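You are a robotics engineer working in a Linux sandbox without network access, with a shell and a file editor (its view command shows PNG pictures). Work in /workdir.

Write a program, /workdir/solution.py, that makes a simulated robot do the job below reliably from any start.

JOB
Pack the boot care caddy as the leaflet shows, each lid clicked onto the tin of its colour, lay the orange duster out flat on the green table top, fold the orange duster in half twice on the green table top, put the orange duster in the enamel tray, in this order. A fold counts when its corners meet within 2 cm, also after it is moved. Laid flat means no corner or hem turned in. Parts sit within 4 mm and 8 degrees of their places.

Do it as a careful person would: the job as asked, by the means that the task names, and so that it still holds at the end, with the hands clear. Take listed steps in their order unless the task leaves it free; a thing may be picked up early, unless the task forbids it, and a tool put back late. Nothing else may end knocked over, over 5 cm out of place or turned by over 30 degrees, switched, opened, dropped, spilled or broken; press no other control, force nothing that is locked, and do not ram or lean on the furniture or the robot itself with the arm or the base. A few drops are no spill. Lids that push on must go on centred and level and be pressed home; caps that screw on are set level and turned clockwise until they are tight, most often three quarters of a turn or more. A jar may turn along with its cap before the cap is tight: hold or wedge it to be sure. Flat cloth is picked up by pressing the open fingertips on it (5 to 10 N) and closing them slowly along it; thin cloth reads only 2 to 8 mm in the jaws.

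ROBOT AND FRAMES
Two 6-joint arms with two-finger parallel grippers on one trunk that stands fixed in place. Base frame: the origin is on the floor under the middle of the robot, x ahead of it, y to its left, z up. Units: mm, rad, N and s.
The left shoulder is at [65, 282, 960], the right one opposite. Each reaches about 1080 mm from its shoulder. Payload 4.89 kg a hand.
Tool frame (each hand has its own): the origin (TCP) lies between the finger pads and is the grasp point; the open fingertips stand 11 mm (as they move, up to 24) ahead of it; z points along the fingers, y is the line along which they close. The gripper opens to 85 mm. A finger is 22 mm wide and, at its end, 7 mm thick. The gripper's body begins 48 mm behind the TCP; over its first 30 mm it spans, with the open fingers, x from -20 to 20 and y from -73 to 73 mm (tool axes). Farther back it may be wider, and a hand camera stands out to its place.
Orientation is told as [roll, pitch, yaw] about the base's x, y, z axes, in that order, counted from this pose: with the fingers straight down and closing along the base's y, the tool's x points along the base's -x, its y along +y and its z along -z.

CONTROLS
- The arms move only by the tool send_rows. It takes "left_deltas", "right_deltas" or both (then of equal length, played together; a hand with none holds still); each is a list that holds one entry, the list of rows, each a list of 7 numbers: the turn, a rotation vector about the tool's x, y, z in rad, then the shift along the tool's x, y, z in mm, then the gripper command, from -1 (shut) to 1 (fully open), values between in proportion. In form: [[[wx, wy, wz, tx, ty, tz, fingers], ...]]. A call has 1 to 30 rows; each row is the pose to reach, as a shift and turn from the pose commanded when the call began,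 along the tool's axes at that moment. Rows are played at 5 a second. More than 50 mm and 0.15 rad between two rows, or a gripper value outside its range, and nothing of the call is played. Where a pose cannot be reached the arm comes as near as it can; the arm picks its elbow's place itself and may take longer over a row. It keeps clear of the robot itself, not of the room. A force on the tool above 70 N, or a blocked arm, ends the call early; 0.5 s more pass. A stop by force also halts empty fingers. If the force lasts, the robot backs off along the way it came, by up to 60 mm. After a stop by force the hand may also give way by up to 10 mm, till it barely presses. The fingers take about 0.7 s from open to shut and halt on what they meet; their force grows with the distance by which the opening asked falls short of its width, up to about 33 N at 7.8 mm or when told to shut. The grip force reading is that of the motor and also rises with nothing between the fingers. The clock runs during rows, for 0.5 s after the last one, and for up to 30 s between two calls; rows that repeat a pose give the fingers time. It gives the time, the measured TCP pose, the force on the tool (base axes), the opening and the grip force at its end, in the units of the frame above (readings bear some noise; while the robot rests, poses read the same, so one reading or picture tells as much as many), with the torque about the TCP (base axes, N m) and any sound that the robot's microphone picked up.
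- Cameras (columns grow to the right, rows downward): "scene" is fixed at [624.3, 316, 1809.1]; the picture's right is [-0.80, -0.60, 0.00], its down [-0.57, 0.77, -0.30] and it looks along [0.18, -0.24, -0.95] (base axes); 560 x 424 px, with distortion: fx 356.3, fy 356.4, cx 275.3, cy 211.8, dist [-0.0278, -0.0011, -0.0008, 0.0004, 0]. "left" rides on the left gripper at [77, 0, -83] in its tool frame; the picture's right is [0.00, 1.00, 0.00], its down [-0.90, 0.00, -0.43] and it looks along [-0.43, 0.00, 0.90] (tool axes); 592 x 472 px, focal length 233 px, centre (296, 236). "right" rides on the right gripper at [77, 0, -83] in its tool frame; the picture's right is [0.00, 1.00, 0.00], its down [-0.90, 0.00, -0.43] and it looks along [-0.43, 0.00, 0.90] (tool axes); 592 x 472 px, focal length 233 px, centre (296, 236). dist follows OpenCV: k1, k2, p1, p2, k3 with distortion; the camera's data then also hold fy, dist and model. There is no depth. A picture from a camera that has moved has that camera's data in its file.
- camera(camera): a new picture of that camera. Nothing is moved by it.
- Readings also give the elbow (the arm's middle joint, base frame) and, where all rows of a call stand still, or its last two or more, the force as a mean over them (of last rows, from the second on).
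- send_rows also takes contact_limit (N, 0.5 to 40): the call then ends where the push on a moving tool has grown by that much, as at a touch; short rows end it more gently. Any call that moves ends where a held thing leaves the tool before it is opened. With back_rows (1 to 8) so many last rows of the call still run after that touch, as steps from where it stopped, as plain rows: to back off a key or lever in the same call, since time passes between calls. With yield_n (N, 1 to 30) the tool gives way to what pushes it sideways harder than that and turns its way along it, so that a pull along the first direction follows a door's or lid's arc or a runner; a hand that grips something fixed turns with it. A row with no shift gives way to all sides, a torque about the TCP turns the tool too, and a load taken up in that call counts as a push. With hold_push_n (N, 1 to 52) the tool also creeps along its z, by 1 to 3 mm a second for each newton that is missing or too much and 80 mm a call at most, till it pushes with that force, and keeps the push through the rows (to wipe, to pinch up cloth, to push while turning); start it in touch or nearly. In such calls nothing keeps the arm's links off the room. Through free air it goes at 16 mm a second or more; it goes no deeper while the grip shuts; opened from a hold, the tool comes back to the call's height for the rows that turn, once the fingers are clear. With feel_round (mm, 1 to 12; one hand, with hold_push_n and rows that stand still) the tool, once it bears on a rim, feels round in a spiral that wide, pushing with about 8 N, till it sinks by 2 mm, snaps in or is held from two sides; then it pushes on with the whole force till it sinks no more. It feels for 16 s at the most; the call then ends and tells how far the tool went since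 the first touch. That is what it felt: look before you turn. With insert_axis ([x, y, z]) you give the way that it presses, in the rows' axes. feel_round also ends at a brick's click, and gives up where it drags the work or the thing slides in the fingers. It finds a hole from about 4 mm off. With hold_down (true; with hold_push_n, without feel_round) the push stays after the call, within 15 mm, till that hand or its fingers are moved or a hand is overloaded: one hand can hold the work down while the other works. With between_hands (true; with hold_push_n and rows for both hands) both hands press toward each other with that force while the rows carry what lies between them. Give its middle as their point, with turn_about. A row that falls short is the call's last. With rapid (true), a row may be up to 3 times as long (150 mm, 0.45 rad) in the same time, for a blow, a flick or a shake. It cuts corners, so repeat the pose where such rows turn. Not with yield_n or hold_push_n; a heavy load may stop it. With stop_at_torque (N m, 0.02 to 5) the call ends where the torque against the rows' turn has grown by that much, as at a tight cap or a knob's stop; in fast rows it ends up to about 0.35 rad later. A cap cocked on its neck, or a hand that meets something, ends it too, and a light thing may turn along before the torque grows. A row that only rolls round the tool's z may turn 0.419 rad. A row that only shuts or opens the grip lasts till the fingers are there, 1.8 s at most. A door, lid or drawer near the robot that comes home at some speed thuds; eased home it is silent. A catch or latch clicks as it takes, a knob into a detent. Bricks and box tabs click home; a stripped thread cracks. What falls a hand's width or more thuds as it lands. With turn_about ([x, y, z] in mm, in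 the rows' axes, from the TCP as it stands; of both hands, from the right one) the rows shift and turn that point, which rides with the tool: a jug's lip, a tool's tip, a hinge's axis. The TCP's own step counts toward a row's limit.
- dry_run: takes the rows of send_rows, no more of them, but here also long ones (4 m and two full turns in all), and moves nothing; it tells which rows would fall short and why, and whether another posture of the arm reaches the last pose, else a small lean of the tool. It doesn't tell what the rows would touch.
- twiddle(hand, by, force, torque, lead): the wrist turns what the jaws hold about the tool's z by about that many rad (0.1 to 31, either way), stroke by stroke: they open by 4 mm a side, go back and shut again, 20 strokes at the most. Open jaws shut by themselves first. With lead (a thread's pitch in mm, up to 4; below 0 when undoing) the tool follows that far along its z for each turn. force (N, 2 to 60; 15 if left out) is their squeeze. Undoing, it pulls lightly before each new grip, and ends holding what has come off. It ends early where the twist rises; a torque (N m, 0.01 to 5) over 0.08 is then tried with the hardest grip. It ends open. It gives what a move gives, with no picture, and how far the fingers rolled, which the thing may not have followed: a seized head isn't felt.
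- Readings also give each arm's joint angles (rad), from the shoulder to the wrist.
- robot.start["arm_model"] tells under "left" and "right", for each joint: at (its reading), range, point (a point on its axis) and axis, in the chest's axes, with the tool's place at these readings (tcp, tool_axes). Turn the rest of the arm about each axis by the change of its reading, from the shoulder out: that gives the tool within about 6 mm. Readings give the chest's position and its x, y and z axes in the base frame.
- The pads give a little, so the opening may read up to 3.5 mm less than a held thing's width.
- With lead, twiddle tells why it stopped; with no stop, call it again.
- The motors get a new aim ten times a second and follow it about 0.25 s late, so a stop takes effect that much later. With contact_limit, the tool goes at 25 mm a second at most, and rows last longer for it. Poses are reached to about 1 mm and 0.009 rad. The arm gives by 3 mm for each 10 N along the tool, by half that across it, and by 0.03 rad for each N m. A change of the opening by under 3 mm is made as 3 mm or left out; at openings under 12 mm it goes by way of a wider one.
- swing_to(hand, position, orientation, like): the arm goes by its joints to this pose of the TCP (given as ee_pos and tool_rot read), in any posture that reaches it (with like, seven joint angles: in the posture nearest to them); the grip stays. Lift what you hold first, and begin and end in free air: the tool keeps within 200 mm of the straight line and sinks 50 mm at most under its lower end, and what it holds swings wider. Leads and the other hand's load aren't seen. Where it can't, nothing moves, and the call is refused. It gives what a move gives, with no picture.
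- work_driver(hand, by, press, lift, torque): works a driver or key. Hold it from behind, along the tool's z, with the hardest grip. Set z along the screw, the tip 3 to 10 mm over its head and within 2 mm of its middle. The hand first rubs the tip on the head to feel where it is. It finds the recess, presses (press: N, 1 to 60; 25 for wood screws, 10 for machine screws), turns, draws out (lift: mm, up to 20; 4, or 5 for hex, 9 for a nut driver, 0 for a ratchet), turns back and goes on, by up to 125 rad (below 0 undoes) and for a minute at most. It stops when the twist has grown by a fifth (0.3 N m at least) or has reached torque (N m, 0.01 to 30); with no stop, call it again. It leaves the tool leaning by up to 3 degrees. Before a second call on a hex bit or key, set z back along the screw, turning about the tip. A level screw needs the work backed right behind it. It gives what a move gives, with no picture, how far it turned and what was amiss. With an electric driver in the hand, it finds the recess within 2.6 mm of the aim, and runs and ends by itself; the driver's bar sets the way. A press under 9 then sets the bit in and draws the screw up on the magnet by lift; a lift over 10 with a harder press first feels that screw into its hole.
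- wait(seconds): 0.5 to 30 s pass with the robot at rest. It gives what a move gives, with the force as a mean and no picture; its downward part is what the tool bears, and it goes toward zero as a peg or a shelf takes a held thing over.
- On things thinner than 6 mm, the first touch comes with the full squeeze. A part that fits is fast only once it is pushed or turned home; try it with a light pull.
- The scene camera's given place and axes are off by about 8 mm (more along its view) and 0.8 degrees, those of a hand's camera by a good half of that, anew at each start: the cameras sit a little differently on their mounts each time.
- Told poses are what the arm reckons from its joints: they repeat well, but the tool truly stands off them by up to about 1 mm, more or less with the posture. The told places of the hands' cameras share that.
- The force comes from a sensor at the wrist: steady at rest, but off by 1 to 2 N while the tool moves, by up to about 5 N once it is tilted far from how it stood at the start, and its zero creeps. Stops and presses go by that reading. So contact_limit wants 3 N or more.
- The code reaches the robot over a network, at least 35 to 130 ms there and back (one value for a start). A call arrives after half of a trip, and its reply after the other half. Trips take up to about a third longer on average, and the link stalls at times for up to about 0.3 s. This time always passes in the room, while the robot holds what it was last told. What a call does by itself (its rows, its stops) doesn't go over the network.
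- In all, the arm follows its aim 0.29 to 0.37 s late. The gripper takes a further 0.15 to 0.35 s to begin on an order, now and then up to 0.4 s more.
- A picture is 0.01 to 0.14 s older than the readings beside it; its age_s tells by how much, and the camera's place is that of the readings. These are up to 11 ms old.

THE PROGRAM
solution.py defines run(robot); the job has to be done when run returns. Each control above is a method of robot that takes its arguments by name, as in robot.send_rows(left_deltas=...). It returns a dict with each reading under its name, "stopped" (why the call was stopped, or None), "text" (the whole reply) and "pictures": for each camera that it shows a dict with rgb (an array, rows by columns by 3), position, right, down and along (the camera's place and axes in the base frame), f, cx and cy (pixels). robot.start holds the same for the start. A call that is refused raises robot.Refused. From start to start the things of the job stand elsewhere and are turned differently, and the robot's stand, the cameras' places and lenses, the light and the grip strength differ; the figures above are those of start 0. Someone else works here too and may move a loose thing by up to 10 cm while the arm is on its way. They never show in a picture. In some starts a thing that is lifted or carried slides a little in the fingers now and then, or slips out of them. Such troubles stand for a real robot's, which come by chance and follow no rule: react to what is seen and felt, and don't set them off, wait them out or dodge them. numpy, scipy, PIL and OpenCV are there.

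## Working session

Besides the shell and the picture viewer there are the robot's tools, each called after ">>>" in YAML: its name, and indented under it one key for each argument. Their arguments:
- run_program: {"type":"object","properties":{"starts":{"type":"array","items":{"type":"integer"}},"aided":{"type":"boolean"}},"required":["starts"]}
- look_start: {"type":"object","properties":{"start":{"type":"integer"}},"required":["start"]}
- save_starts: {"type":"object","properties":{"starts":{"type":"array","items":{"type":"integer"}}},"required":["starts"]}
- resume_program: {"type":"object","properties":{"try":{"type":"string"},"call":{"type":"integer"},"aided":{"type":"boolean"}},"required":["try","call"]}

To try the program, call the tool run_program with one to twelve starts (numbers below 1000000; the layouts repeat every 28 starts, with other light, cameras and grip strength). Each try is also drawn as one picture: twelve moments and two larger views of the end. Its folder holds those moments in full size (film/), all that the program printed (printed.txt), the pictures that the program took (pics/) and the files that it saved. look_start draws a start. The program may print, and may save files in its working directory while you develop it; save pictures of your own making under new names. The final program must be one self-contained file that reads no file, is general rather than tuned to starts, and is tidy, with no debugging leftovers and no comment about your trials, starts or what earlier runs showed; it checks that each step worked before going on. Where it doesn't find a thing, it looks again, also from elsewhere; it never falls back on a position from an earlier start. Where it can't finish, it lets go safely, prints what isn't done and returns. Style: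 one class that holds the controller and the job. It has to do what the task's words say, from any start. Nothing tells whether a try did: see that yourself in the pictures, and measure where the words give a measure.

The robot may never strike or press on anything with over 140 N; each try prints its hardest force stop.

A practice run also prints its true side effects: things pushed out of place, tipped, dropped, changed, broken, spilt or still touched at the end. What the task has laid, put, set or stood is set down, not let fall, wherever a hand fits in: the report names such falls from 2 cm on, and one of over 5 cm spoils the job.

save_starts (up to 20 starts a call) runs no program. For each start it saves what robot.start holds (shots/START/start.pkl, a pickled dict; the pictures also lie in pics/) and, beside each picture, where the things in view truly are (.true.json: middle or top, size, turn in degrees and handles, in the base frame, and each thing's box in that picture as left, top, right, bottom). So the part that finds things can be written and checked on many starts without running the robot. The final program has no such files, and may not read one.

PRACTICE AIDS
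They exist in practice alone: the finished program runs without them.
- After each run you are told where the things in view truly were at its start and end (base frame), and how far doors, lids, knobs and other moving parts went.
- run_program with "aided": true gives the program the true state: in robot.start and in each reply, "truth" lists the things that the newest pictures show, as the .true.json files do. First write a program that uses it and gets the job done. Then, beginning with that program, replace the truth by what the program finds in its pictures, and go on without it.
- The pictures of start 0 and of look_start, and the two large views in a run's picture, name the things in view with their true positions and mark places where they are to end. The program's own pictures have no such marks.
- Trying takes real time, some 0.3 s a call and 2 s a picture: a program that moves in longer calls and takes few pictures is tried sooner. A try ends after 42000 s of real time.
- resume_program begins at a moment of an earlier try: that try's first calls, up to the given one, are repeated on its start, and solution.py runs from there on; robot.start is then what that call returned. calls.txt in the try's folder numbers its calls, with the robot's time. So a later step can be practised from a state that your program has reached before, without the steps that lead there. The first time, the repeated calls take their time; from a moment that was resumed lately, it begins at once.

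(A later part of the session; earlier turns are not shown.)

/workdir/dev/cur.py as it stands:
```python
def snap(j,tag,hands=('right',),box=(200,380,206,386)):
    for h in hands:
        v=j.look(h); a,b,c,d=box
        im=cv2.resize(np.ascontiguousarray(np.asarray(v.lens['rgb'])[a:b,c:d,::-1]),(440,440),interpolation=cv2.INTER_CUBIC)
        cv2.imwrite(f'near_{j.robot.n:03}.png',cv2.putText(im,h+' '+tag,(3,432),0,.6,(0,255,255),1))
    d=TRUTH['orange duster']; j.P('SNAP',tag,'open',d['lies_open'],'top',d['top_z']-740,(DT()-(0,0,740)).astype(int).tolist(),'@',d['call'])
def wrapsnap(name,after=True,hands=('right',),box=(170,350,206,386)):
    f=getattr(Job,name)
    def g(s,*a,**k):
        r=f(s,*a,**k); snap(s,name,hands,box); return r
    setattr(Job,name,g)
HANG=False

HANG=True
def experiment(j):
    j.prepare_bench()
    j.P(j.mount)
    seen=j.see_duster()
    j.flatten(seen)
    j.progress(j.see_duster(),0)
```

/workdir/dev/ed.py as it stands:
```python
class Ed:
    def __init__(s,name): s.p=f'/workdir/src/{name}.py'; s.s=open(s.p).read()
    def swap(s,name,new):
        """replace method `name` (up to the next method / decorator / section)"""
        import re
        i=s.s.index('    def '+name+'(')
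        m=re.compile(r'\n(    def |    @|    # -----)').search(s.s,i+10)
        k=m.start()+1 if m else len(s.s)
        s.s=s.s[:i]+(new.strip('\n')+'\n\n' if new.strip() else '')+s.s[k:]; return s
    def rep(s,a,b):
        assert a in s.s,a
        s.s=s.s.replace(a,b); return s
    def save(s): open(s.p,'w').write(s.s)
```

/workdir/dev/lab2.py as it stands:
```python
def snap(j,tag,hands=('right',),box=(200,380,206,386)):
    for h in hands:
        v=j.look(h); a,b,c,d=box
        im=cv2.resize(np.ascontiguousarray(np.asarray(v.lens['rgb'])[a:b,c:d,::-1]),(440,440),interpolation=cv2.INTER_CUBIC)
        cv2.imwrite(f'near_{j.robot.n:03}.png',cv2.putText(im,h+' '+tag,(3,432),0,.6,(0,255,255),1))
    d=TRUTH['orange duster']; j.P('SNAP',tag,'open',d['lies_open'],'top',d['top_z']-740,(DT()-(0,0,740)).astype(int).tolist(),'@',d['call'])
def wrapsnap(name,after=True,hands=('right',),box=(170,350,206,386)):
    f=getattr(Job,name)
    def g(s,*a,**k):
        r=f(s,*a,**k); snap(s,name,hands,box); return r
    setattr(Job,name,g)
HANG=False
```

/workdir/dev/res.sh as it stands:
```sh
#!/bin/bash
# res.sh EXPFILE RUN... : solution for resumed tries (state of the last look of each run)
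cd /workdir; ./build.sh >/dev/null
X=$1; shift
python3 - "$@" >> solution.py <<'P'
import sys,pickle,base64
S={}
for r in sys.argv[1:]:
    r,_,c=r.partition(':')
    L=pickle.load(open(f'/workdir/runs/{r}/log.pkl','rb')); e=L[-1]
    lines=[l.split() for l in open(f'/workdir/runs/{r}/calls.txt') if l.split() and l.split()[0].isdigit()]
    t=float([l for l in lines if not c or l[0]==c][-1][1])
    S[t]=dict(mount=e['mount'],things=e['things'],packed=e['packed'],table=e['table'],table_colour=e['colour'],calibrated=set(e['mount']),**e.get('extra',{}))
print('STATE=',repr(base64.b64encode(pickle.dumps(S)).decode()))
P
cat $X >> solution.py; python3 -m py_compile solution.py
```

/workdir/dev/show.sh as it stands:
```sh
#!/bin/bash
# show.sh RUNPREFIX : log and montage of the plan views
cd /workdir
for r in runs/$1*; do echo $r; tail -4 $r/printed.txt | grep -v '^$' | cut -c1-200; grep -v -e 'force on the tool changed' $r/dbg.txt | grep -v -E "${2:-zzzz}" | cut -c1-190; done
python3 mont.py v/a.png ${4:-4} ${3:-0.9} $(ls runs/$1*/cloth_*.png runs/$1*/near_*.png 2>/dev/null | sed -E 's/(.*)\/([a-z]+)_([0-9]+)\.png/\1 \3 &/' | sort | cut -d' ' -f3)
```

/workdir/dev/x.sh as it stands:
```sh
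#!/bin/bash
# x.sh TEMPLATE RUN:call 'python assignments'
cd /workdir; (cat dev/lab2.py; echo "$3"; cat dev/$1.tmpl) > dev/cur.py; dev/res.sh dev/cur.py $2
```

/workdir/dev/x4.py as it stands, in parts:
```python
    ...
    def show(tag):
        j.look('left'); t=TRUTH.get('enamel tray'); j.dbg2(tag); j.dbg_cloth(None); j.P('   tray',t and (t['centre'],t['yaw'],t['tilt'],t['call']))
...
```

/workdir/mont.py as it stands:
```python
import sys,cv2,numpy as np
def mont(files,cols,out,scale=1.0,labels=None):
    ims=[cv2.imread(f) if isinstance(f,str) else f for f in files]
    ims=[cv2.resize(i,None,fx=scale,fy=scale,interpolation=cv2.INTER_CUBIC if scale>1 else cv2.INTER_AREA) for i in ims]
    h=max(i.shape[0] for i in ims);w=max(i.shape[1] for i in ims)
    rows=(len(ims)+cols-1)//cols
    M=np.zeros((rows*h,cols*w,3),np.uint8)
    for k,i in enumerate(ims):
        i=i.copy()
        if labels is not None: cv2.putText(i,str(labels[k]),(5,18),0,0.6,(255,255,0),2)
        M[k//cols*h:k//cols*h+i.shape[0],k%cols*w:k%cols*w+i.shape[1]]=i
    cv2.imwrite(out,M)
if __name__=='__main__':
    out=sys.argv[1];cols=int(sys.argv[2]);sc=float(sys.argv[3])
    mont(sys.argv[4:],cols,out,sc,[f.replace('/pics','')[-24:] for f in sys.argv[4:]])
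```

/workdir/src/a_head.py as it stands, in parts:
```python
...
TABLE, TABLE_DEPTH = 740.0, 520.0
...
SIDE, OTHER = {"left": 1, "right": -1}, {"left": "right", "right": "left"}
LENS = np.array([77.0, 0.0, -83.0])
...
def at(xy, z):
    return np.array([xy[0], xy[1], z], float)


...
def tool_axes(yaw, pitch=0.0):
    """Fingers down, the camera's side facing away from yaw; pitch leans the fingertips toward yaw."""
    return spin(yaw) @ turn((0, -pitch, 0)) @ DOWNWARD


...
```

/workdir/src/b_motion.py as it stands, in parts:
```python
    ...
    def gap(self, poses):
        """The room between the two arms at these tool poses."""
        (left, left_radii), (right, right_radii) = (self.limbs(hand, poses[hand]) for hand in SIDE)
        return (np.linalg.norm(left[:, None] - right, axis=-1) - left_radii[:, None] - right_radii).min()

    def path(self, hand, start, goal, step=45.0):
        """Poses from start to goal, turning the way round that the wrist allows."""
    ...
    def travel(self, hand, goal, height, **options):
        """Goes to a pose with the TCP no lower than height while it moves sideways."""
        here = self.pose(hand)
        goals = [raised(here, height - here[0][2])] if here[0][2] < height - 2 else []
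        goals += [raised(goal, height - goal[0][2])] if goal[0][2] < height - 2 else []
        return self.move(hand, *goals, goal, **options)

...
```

>>> resume_program:
  try: "008_start115"
  call: 156
  aided: true

```text
start 115: the program ran to its end; ended at 340 s after 35 calls; force stops 0; side effects: bc cloth is still touched; picture: runs/053_start115/film.png
truly, at the start (base frame, mm): boot care caddy middle [936.0, 190.0, 753.0], turned 76.0 degrees; black polish tin middle [743.0, 296.0, 757.0], turned -90.0 degrees; red polish tin middle [744.0, 192.0, 757.0], turned -102.0 degrees; green polish tin middle [711.0, 374.0, 757.0], turned -86.0 degrees; black shoe brush middle [812.0, 224.0, 757.0], turned -83.0 degrees; yellow shoe brush middle [817.0, 342.0, 757.0], turned -87.0 degrees; leather oil bottle middle [828.0, -19.0, 777.0], turned 43.0 degrees; black tin lid middle [785.0, 71.0, 746.0], turned -173.0 degrees; red tin lid middle [631.0, 355.0, 746.0], turned 164.0 degrees; green tin lid middle [669.0, 270.0, 746.0], turned 100.0 degrees; orange duster middle [950.0, -360.0, 761.0], its own corners [[1054.0, -294.0, 753.0], [1027.0, -343.0, 751.0], [846.0, -359.0, 741.0], [910.0, -263.0, 745.0]], 28% lying open; green table top top [850.0, -260.0, 740.0], turned -90.0 degrees; tray top [717.0, -239.0, 744.0], turned -96.0 degrees; enamel tray middle [717.0, -239.0, 752.0], turned -96.0 degrees; roller wing nut middle [790.0, -725.0, 883.0], turned -90.0 degrees; end collar middle [790.0, -725.0, 866.0], turned -90.0 degrees
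truly, at the end (base frame, mm): boot care caddy middle [982.0, 196.0, 753.0], turned 90.0 degrees; black polish tin middle [961.0, 104.0, 769.0], turned -84.0 degrees; red polish tin middle [960.0, 173.0, 769.0], turned -83.0 degrees; green polish tin middle [960.0, 240.0, 769.0], turned -92.0 degrees; black shoe brush middle [1016.0, 136.0, 769.0], turned 90.0 degrees; yellow shoe brush middle [1016.0, 259.0, 769.0], turned -89.0 degrees; leather oil bottle middle [960.0, 300.0, 789.0], turned 133.0 degrees; black tin lid middle [961.0, 104.0, 783.0], turned -155.0 degrees; red tin lid middle [960.0, 173.0, 783.0], turned -165.0 degrees; green tin lid middle [960.0, 240.0, 783.0], turned 142.0 degrees; orange duster middle [628.0, 72.0, 731.0], its own corners [[599.0, 51.0, 667.0], [553.0, 62.0, 607.0], [564.0, 90.0, 738.0], [714.0, 78.0, 770.0]], 22% lying open; green table top top [850.0, -260.0, 740.0], turned -90.0 degrees; tray top [717.0, -239.0, 744.0], turned -96.0 degrees; enamel tray middle [717.0, -239.0, 752.0], turned -96.0 degrees
axes @ (230 * np.array([-0.36, 0, 0.93]) + LENS), axes), TABLE + 80,
    ~~~~~~~~~~~^^^^^^^^^^^^^^^^^^^^^^^^^^^^^^^^^^^^^^^^^^^^^^^^^^^^^^^^^^^^^^^^^^^^^^^^^^^^^^^^^^^^^^^^^^^^^^^
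                opening=85, settle=2)
                ^^^^^^^^^^^^^^^^^^^^^
  File "solution.py", line 347, in travel
    return self.move(hand, *goals, goal, **options)
           ~~~~~~~~~^^^^^^^^^^^^^^^^^^^^^^^^^^^^^^^
  File "solution.py", line 337, in move
    return self.play({hand: track + track[-1:] * settle}, **options)
           ~~~~~~~~~^^^^^^^^^^^^^^^^^^^^^^^^^^^^^^^^^^^^^^^^^^^^^^^^
  File "solution.py", line 310, in play
    raise RuntimeError("the arms would meet")
RuntimeError: the arms would meet
```

```bash
cd /workdir && dev/show.sh 053 'TRAY|stance|pressed|caddy|bench|array\(\[-2.8|pushed' 0.8 4 | tail -n +5 | sed -E 's/ r=[0-9]+//; s/area [0-9]+ centre \[[^]]*\] cut [A-Za-z]+//; s/ @ [0-9]+$//; s/, /,/g'
```

```text
 24 t=311 CLOTH  open 0.28 top 806.0 [[1054,-294,753],[1027,-343,751],[846,-359,741],[910,-263,745]]
 29 t=322 pinched right tip [ 905.1 -321.9  744.4] F [0.7 3.  6.7] w 3.6 |
 33 t=338 laid right tip [714.8  59.1 773.5] F [-0.1  0.7  0.3] w 3.6 |
```

View /workdir/v/a.png

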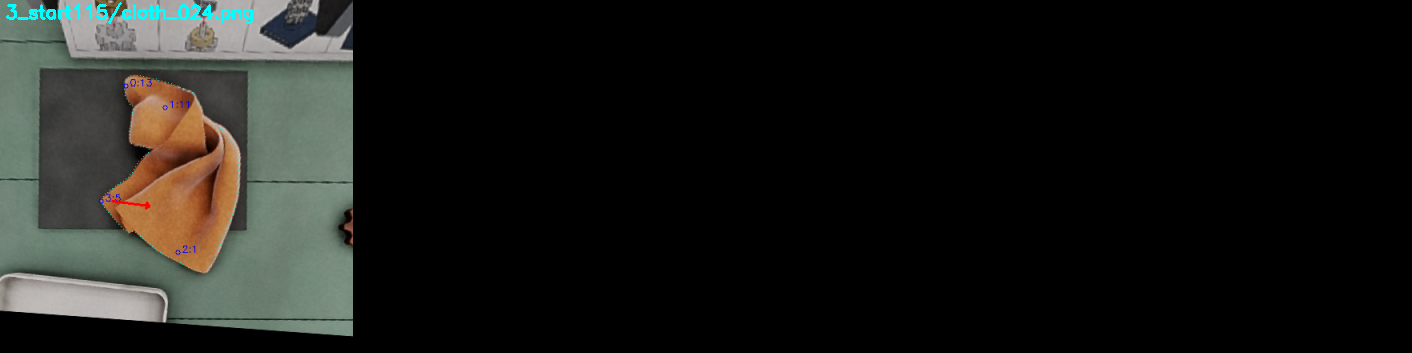

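```bash
cd /workdir && python3 - <<'E'
import sys; sys.path.insert(0,'/workdir/dev')
from ed import Ed
e=Ed('f_cloth')
e.rep('''        for pitch, slope in ((0.8, 1.2), (0.0, 0.4))[::order]:
            axes = tool_axes(yaw, pitch)
            self.travel(hand, (at(place, TABLE) - axes @ (230 * np.array([-0.36, 0, 0.93]) + LENS), axes), TABLE + 80,
                        opening=85, settle=2)
''','''        for least, slope in ((0.9, 1.2), (0.0, 0.4))[::order]:
            for pitch in np.arange(least, least + 0.5, 0.05):
                axes = tool_axes(yaw, pitch)
                pose = at(place, TABLE) - axes @ (230 * np.array([-0.36, 0, 0.93]) + LENS), axes
                if self.gap({hand: pose, OTHER[hand]: self.pose(OTHER[hand])}) > 25:
                    break
            self.travel(hand, pose, TABLE + 70, opening=85, settle=2)
''')
e.save()
E
cat > dev/sh.sh <<'E'
#!/bin/bash
cd /workdir; dev/show.sh $1 "TRAY|stance|pressed|caddy|bench|'left': array|pushed|${2:-zzz}" ${3:-0.8} ${4:-4} | grep -v -E '^ +(File|~|self\.|return|raise|\^)' | sed -E 's/ r=[0-9]+//; s/area [0-9]+ centre \[[^]]*\] cut [A-Za-z]+//; s/ @ [0-9]+$//; s/, /,/g; s/ +/ /g; s/array//g'
E
chmod +x dev/sh.sh; dev/x.sh x22 008_start115:156 ''
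```

```text
(no output)
```

>>> resume_program:
  try: "008_start115"
  call: 156
  aided: true

```text
start 115: the program ran to its end; ended at 459 s after 97 calls; force stops 0; side effects: none; picture: runs/054_start115/film.png
truly, at the start (base frame, mm): boot care caddy middle [936.0, 190.0, 753.0], turned 76.0 degrees; black polish tin middle [743.0, 296.0, 757.0], turned -90.0 degrees; red polish tin middle [744.0, 192.0, 757.0], turned -102.0 degrees; green polish tin middle [711.0, 374.0, 757.0], turned -86.0 degrees; black shoe brush middle [812.0, 224.0, 757.0], turned -83.0 degrees; yellow shoe brush middle [817.0, 342.0, 757.0], turned -87.0 degrees; leather oil bottle middle [828.0, -19.0, 777.0], turned 43.0 degrees; black tin lid middle [785.0, 71.0, 746.0], turned -173.0 degrees; red tin lid middle [631.0, 355.0, 746.0], turned 164.0 degrees; green tin lid middle [669.0, 270.0, 746.0], turned 100.0 degrees; orange duster middle [950.0, -360.0, 761.0], its own corners [[1054.0, -294.0, 753.0], [1027.0, -343.0, 751.0], [846.0, -359.0, 741.0], [910.0, -263.0, 745.0]], 28% lying open; green table top top [850.0, -260.0, 740.0], turned -90.0 degrees; tray top [717.0, -239.0, 744.0], turned -96.0 degrees; enamel tray middle [717.0, -239.0, 752.0], turned -96.0 degrees; roller wing nut middle [790.0, -725.0, 883.0], turned -90.0 degrees; end collar middle [790.0, -725.0, 866.0], turned -90.0 degrees
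truly, at the end (base frame, mm): boot care caddy middle [982.0, 196.0, 753.0], turned 90.0 degrees; black polish tin middle [961.0, 104.0, 769.0], turned -85.0 degrees; red polish tin middle [960.0, 173.0, 769.0], turned -84.0 degrees; green polish tin middle [959.0, 240.0, 769.0], turned -92.0 degrees; black shoe brush middle [1016.0, 136.0, 769.0], turned 90.0 degrees; yellow shoe brush middle [1016.0, 259.0, 769.0], turned -90.0 degrees; leather oil bottle middle [960.0, 300.0, 789.0], turned 133.0 degrees; black tin lid middle [961.0, 104.0, 783.0], turned -155.0 degrees; red tin lid middle [960.0, 173.0, 783.0], turned -166.0 degrees; green tin lid middle [959.0, 240.0, 783.0], turned 142.0 degrees; orange duster middle [681.0, 57.0, 736.0], its own corners [[569.0, -43.0, 709.0], [597.0, 142.0, 663.0], [749.0, 212.0, 741.0], [822.0, 27.0, 770.0]], 68% lying open; green table top top [850.0, -260.0, 740.0], turned -90.0 degrees; tray top [717.0, -239.0, 744.0], turned -96.0 degrees; leaflet middle [1167.0, 188.0, 873.0], turned -88.0 degrees; enamel tray middle [717.0, -239.0, 752.0], turned -96.0 degrees
 for pick in picks] for hand, poses in dense.items()}, **options)
                             ^^^^^^^^^^^^^^^^^^^^^^^^^^^^^^^^^^^^^^^^^^^^^^^^^^^^^^^^^^^^^^^^
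  File "solution.py", line 319, in play
    self.state.update(self.robot.send_rows(**deltas, **options))
                      ~~~~~~~~~~~~~~~~~~~~^^^^^^^^^^^^^^^^^^^^^
  File "solution.py", line 1835, in f
    s.n+=1; o=getattr(s.r,k)(**kw); s.take(o)
              ~~~~~~~~~~~~~~^^^^^^
           ~~~~~~~~~~~~^^
Refused: row 1 steps farther than a row can; nothing moved
```

```bash
cd /workdir && dev/sh.sh 054
```

```text
runs/054_start115
Refused: row 1 steps farther than a row can; nothing moved
 24 t=310 CLOTH open 0.28 top 806.0 [[1054,-294,753],[1027,-343,751],[846,-359,741],[910,-263,745]]
 29 t=321 pinched right tip [ 904. -322.6 744.1] F [1.3 3.4 4.9] w 4.0 |
 33 t=336 laid right tip [715.3 59. 774.1] F [0. 0.7 0. ] w 4.0 |
 37 t=341 CLOTH open 0.22 top 803.0 [[594,37,667],[554,68,607],[565,77,736],[714,79,771]]
 37 t=341 tail [454. 64.3] out 43 down 131 jut 138
 42 t=348 CLOTH open 0.32 top 803.0 [[604,30,741],[575,58,699],[658,62,745],[805,47,771]]
 42 t=348 tail [560.4 61.9] out 38 down -26 jut 32
 42 t=348 nip left [560.4 61.9] depth 25 in [-15.9 -17.2 121.9] blunt 3 lean 1.2000000000000002
 45 t=358 nipped left tip [584.4 54.5 740. ] F [-0.9 -0.6 -1.8] w 2.0 | right tip [805.3 26.9 774.4] F [ 0.2 0.6 -0.2] w 4.0 |
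 46 t=358 CLOTH None open 0.32 top 803.0 [[604,31,741],[589,51,710],[657,63,746],[805,47,771]]
 50 t=366 hang left tip [531.8 192.9 880.1] F [-3.4 3.4 -3. ] w 2.0 | right tip [532.6 -15.6 880.6] F [0.2 0.7 0.3] w 4.0 |
 50 t=366 CLOTH None open 0.22 top 909.0 [[459,70,685],[532,193,849],[562,130,805],[549,-14,870]]
 51 t=369 laid left tip [726.5 193.2 779. ] F [-4. 3.3 -2.9] w 2.0 | right tip [727.9 -15.7 780.2] F [0.2 0.4 0.4] w 4.0 |
 57 t=381 CLOTH open 0.42 top 784.0 [[565,112,720],[727,190,747],[667,130,741],[761,-51,741]]
 57 t=381 tail [539.2 85.6] out 55 down -13 jut 53
 62 t=387 CLOTH open 0.43 top 784.0 [[572,130,733],[744,197,748],[679,141,741],[761,-51,742]]
 62 t=387 tail [544.4 109.4] out 50 down -14 jut 48
 67 t=393 CLOTH open 0.44 top 784.0 [[582,144,741],[756,203,747],[689,150,741],[761,-51,743]]
 67 t=393 tail [554.7 125.3] out 39 down -9 jut 37
 67 t=393 nip right [554.7 125.3] depth 32 in [-11.7 -11.5 86.7] blunt 3 lean 1.3500000000000005
 70 t=404 nipped left tip [756.7 206. 779.4] F [-3.3 3.2 -2.6] w 2.0 | right tip [586. 118.5 739.8] F [ 1.4 -0.8 2.3] w 10.1 |
 71 t=404 CLOTH None open 0.44 top 784.0 [[583,145,744],[756,203,747],[689,150,741],[761,-51,743]]
 76 t=420 taut [] 206.7 [(([-3.1, 2.1,-2.5]),([-58.,-33., 28.])),(([-1.3, 1.8,-1.5]),([ 13.,-15.,-11.]))]
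 78 t=420 CLOTH None open 0.08 top 1076.0 [[878,-48,1075],[863,125,1029],[878,186,791],[931,-25,794]]
 80 t=429 taut ['left'] 195.9 [(([-3.1, 2.6,-2.7]),([-61.,-29., 30.])),(([-1.5, 1.7,-1.1]),([ 2.,-17.,-14.]))]
 82 t=429 CLOTH None open 0.11 top 1077.0 [[878,-44,1077],[897,131,1038],[888,201,838],[926,-31,793]]
 84 t=435 taut [] 198.5 [(([-3.5, 0.8,-3. ]),([-67.,-33., 33.])),(([-1.1, 3.4,-1.7]),([ 11.,-15.,-13.]))]
 86 t=435 CLOTH None open 0.13 top 1076.0 [[877,-44,1075],[878,125,1050],[872,199,859],[918,-26,792]]
 87 t=440 laid left tip [580.3 142. 745. ] F [-1.9 0.8 -4.1] w 2.0 | right tip [580.8 -50. 745.6] F [-0.6 0. 0.1] w 2.3 |
 89 t=440 CLOTH None open 0.65 top 770.0 [[554,-39,750],[583,124,750],[739,203,741],[823,26,770]]
 95 t=455 CLOTH open 0.68 top 770.0 [[569,-43,709],[597,142,663],[749,212,741],[822,27,770]]
```

View /workdir/v/a.png

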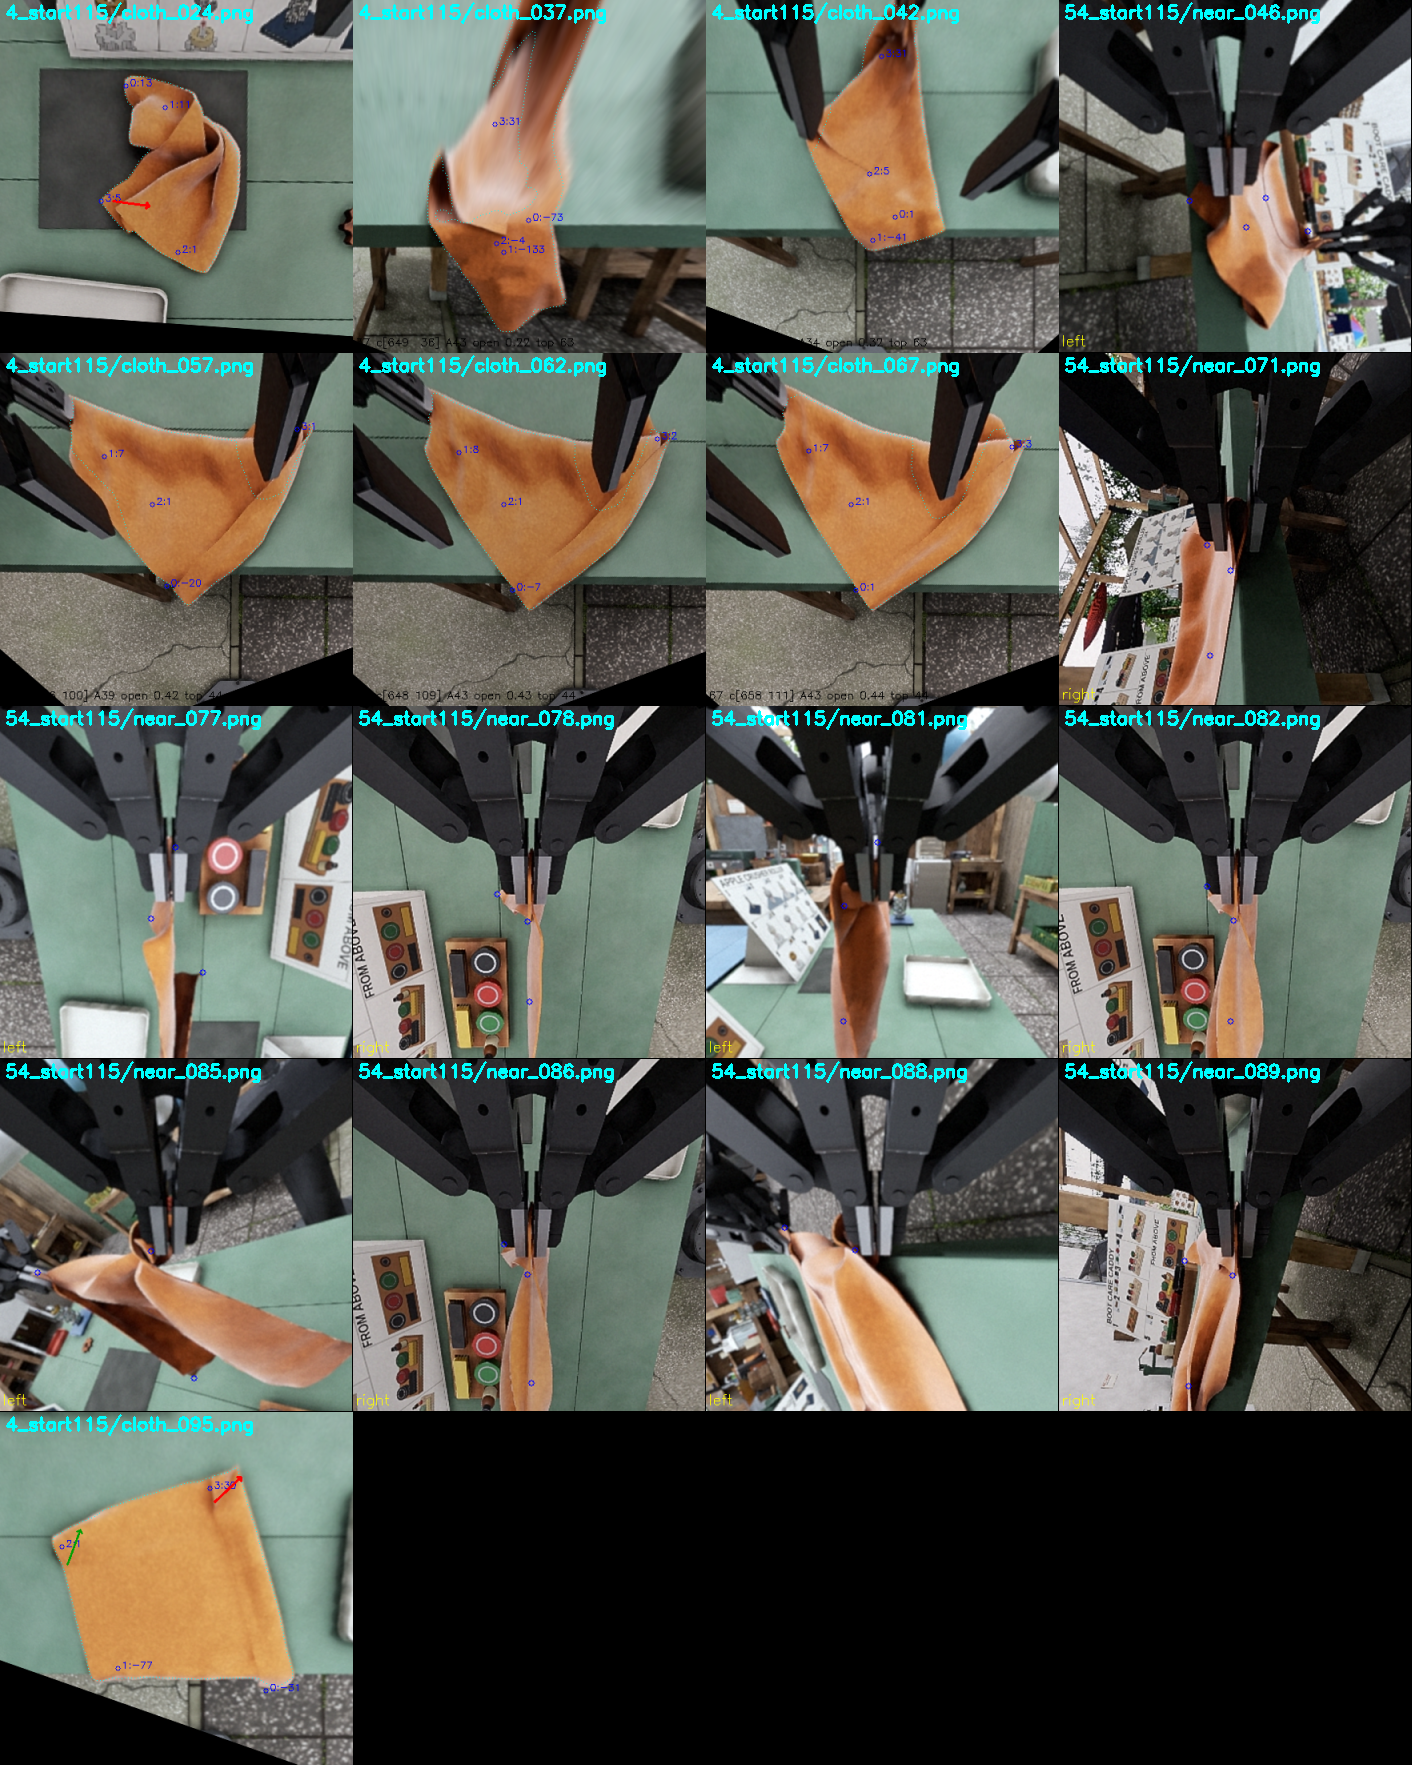

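```bash
cd /workdir && cat dev/stroke.inc; for n in 17 18 19; do echo "--- x$n"; sed -n '/^def experiment/,$p' dev/x$n.tmpl; done; for r in 045 046; do grep -v -E "force on|joints" runs/$r*/dbg.txt | cut -c1-170 | head -40; done
```

```text
def stroke(j,pin,start,end,force=3.0,opening=0.0,across=False,pitch=0.0):
    pin,start,end=(np.array(p,float) for p in (pin,start,end))
    u=unit(end-start); hand='left' if u@j.bench.aside>0 else 'right'; other=OTHER[hand]
    away=unit(-u-0.8*SIDE[hand]*j.bench.aside)
    sp=(heading(-away),0.45*np.cross(at(-away,0),UP))
    ss=(heading(-u)+(SIDE[hand]*np.pi/2*(1 if across else 0)),pitch*np.cross(at(-u,0),UP))
    if abs(j.posture(hand,(at(start,TABLE),tool_axes(ss[0])))[2])>2.5: ss=(ss[0]+np.pi,ss[1])
    j.P('stroke',hand,pin,start,end,'gap',j.gap({other:j.leaned(other,at(pin,TABLE),turn(sp[1])@tool_axes(sp[0])),hand:j.leaned(hand,at(start,TABLE),turn(ss[1])@tool_axes(ss[0]))}))
    j.park(hand)
    j.sweep({other:(at(pin,TABLE+120),*sp)},{other:(at(pin,TABLE+25),*sp)},step=45,opening=0,settle=1)
    j.sweep({other:(at(pin,TABLE+3),*sp)},contact_limit=5)
    j.press(other,15,4,hold_down=True)
    j.sweep({hand:(at(start,TABLE+120),*ss)},{hand:(at(start,TABLE+20),*ss)},step=45,opening=opening,settle=1)
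    j.sweep({hand:(at(start,TABLE+2),*ss)},contact_limit=4)
    j.press(hand,force,3); j.dbg2('down')
    n=int(np.linalg.norm(end-start)/12)+1; p,a=j.pose(hand)
    j.play({hand:[(p+at(end-start,0)*min(k/n,1),a,opening) for k in range(1,n+2)]},hold_push_n=force,insert_axis=(-UP@a).tolist())
    j.dbg2('stroked')
    j.rise([hand]); j.rise([other]); j.park(hand)
--- x17
def experiment(j):
    j.prepare_bench(); seen=j.see_duster()
    first=j.lift_heap(seen,0); second=OTHER[first]
    c=j.bench.centre+(-20,-80)
    j.carry({first:(at(c,TABLE+420),j.inward(first))},settle=2)
    ax=tool_axes(-np.pi/2+0.5,0.95); eye=at(c-340*toward(-np.pi/2+0.5),TABLE+290)
    j.travel('left',(eye-ax@LENS,ax),TABLE+200,settle=2)
    side(j,'hang'); j.robot.wait(seconds=5); side(j,'5s')
    shake(j,[(0,0,100),(0,0,0)]*3+[(0,0,0)]*2); side(j,'vert'); j.robot.wait(seconds=1); side(j,'vert+1')
    shake(j,[(60,0,0),(-60,0,0)]*3+[(0,0,0)]*1); side(j,'hor'); j.robot.wait(seconds=2); side(j,'hor+2')
    shake(j,[(-140,0,0),(-140,0,0),(0,0,0),(0,0,0)]*2); side(j,'hor2'); j.robot.wait(seconds=2); side(j,'hor2+2')
    j.park('left')
    j.lift_heap=lambda *a:first
    j.open_out(seen,0)
    edge, ahead, aside = j.bench.edge, j.bench.ahead, j.bench.aside
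    place=edge+150*ahead
    j.hang(place,350,heading(aside),{hand: heading(-s*aside) for hand,s in SIDE.items()})
    j.carry({hand:(at(place+SIDE[hand]*135*aside,TABLE+350),j.inward(hand)) for hand in SIDE},contact_limit=4)
    j.lay(place,ahead,[(0,350)],slack=10)
    scene(j,'taut'); j.robot.wait(seconds=3); scene(j,'3s')
    shake(j,[(0,0,100),(0,0,0)]*3+[(0,0,0)]*2); j.robot.wait(seconds=1); scene(j,'vert+1')
    shake(j,[(-140,0,0),(-140,0,0),(0,0,0),(0,0,0)]*2); scene(j,'hor2'); j.robot.wait(seconds=2); scene(j,'hor2+2')
    j.lay(edge,ahead,[(275,330),(275,262),(185,205),(45,22)]); j.let_go(list(SIDE)); j.duster=j.bench.centre; j.see_duster()
--- x18
def experiment(j):
    j.duster=np.array([740.,70.]); j.see_duster()
    for a in S:
        stroke(j,*a); j.see_duster()
--- x19
def experiment(j):
    j.duster=np.array([740.,70.]); j.see_duster(); j.park('left')
    edge,ahead,aside=j.bench.edge,j.bench.ahead,j.bench.aside
    j.pinch({'right':(np.array([835.,90.]),np.array([-1.,0.]),0.0)},48)
    h='right'; p=j.tip(h); inw=j.inward(h)
    start=edge+70*aside; u=toward(heading(ahead)-0.4)
    j.carry({h:(at(p,TABLE+170),inw)},{h:(at(p,TABLE+380),inw)},{h:(at(start-45*ahead,TABLE+380),inw)},settle=1)
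    j.carry({h:(at(start-45*ahead,TABLE+130),inw)},{h:(at(start+40*u,TABLE+70),inw)},{h:(at(start+180*u,TABLE+25),inw)},step=25,settle=1)
    tail(j,'left')
    g=j.tip('left'); st=(heading(ahead)+np.pi/2,0.5*np.cross(at(-aside,0),UP))
    j.sweep({'left':(g+(0,0,60),split(j.pose('left')[1])[1],split(j.pose('left')[1])[0])},{'left':(at(edge+100*ahead+150*aside,TABLE+270),*st),}, step=25)
    j.dbg2('up'); raw(j,j.look('left'),'up')
    for n in range(2):
        j.sweep({'left':(j.tip('left')+at(60*aside,0),*st)},contact_limit=5); j.dbg2('pull'); raw(j,j.look('left'),'pull')
  3 t=265 r=445 TRAY 0.85 0.97 1.00 [ 717.4 -241.8  740. ] 83 [717.0, -239.0, 752.0] -96.0
  8 t=275 r=458 bench [592.  -0.] 169.4188611915427 -34.04030003590708
 10 t=284 r=470 pushed
 13 t=287 r=475  caddy ('sup 0.81 shown 0.44', 'err [-0.7 -0.5  0. ] yaw 0.1 tilt 0.0/0 @13')
 17 t=294 r=484 bench [592.  44.] 8.360579780509394 25.0
 20 t=302 r=494 CLOTH area 27793 centre [ 944.1 -358.2] cut False open 0.28 top 806.0 [[1054, -294, 753], [1027, -343, 751], [846, -359, 741], [910, -263, 745]] @ 20
 20 t=302 r=495 stance {'right': (-7, 0)} 0
 24 t=309 r=511 pressed right tip [ 908.1 -300.6  741.3] F [-1.   1.2  4.9] w 48.4 |
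 25 t=313 r=534 pinched right tip [ 906.3 -322.8  744.3] F [1.  4.5 5.9] w 4.9 |
 30 t=324 r=603 SNAP hang [[98, -19, -235], [0, -1, -302], [-84, 49, -110], [-3, 18, -7]] @ 30 [4.3]
 32 t=330 r=642 SNAP 5s [[99, -19, -235], [1, 0, -302], [-82, 51, -110], [-3, 18, -7]] @ 32 [4.3]
 34 t=332 r=650 SNAP vert [[99, -21, -235], [3, 0, -303], [-85, 52, -109], [-2, 18, -7]] @ 34 [4.3]
 36 t=333 r=659 SNAP vert+1 [[99, -20, -235], [2, 0, -302], [-83, 50, -110], [-2, 18, -7]] @ 36 [4.3]
 38 t=334 r=665 SNAP hor [[99, -19, -235], [1, -1, -303], [-83, 51, -111], [-3, 19, -7]] @ 38 [4.3]
 40 t=337 r=681 SNAP hor+2 [[99, -20, -235], [1, 0, -303], [-83, 50, -111], [-3, 18, -7]] @ 40 [4.3]
 42 t=344 r=714 SNAP hor2 [[91, -23, -237], [-12, -5, -302], [-80, 45, -115], [-4, 18, -8]] @ 42 [4.3]
 44 t=346 r=730 SNAP hor2+2 [[99, -22, -235], [2, 0, -303], [-90, 48, -110], [-4, 18, -8]] @ 44 [4.3]
 45 t=349 r=745 site 17.0214642183941 [808 -52] -65.00000000000003 30.994401656329842
 47 t=359 r=800 laid right tip [809.5 -51.9 753.2] F [-0.2  1.   0.5] w 4.0 |
 49 t=362 r=829 CLOTH area 28646 centre [768.   45.5] cut True open 0.31 top 782.0 [[825, 118, 741], [711, 187, 741], [669, 32, 741], [810, -34, 760]] @ 49
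 49 t=362 r=829 stance {'left': (32, 0)} 1
 53 t=370 r=872 pressed left tip [734.4 151.  737.8] F [-1.2  0.7  7.6] w 48.8 | right tip [809.4 -51.8 753.4] F [0.4 1.2 0.6] w 4.0 |
 54 t=373 r=897 pinched left tip [747.  131.8 741.1] F [-1.2  2.8  6.6] w 2.9 | right tip [809.4 -51.8 753.3] F [0.3 1.  0.6] w 4.0 |
 57 t=384 r=954 laid left tip [783.7 162.7 751.7] F [-0.9  0.6  0.5] w 2.9 | right tip [861.2 -14.1 753.3] F [-0.5  0.5  0.9] w 4.0 |
 61 t=390 r=1013 CLOTH area 33944 centre [788.1  59.3] cut True open 0.37 top 779.0 [[706, 37, 741], [775, 175, 741], [707, 32, 763], [877, -38, 776]] @ 61
 61 t=390 r=1013 stance {'right': (118, 20)} 26
 65 t=399 r=1086 pressed left tip [783.5 162.8 751.8] F [-0.6  1.   0.5] w 2.9 | right tip [710.6  52.2 741.2] F [-0.3 -0.7  8. ] w 49.1 |
  2 t=371 r=1055 CLOTH area 62129 centre [721.3  73.9] cut False open 0.7 top 777.0 [[669, -66, 741], [625, 162, 741], [863, 181, 741], [847, -9, 762]] @ 2
  2 t=371 r=1055 stroke right [800. 120.] [830.  40.] [ 870. -105.] gap 34.82698373041592
  8 t=385 r=1105 down left tip [800.5 120.2 745.2] F [-2.8  1.2 15. ] w 0.0 | right tip [830.6  40.1 739.9] F [0.3 0.1 2.6] w 0.0 |
  9 t=389 r=1124 stroked left tip [800.8 119.7 745.2] F [-1.6  0.3 14.5] w 0.0 | right tip [ 870.2 -105.5  738.1] F [-0.5  2.5  3.8] w 0.0 |
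 14 t=399 r=1147 CLOTH area 61515 centre [724.   70.7] cut False open 0.69 top 776.0 [[669, -66, 741], [622, 163, 741], [867, 175, 741], [855, -30, 756]] @ 14
 14 t=399 r=1148 stroke right [750. 120.] [750.  40.] [ 750. -105.] gap 30.052478819220312
 20 t=413 r=1192 down left tip [750.8 120.3 744. ] F [-2.   1.3 15.7] w 0.0 | right tip [750.1  39.8 739.4] F [0.3 0.  1.7] w 0.0 |
 21 t=416 r=1210 stroked left tip [750.9 120.1 744.1] F [-1.6  0.7 15.7] w 0.0 | right tip [ 750.4 -104.2  739.9] F [1.1 3.4 3.8] w 0.0 |
 26 t=426 r=1240 CLOTH area 62255 centre [703.5   1.7] cut False open 0.67 top 787.0 [[648, -80, 741], [614, 159, 746], [852, 93, 741], [793, -134, 769]] @ 26
 26 t=426 r=1240 stroke right [720. 120.] [690.  45.] [620. -95.] gap 30.609521296796714
 32 t=440 r=1286 down left tip [720.9 120.  745. ] F [-2.3  0.8 14.2] w 0.0 | right tip [689.7  45.1 740.4] F [ 0.3 -0.5  1.1] w 0.0 |
 33 t=444 r=1311 stroked left tip [719.8 116.4 745.2] F [-3.3 -8.6 14.7] w 0.0 | right tip [621.7 -90.9 741. ] F [ 6.5 14.1  2.8] w 0.0 |
 38 t=453 r=1335 CLOTH area 41495 centre [674.6 -54.3] cut False open 0.45 top 791.0 [[610, -110, 741], [600, 18, 748], [662, 101, 741], [790, -133, 770]] @ 38
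```

```bash
cd /workdir && python3 mont.py v/a.png 4 0.8 $(for s in 196 197 200 201 203 205 215 219; do ls runs/044_start$s/cloth_*.png | sed -n 4,5p; done)
```

```text
(no output)
```

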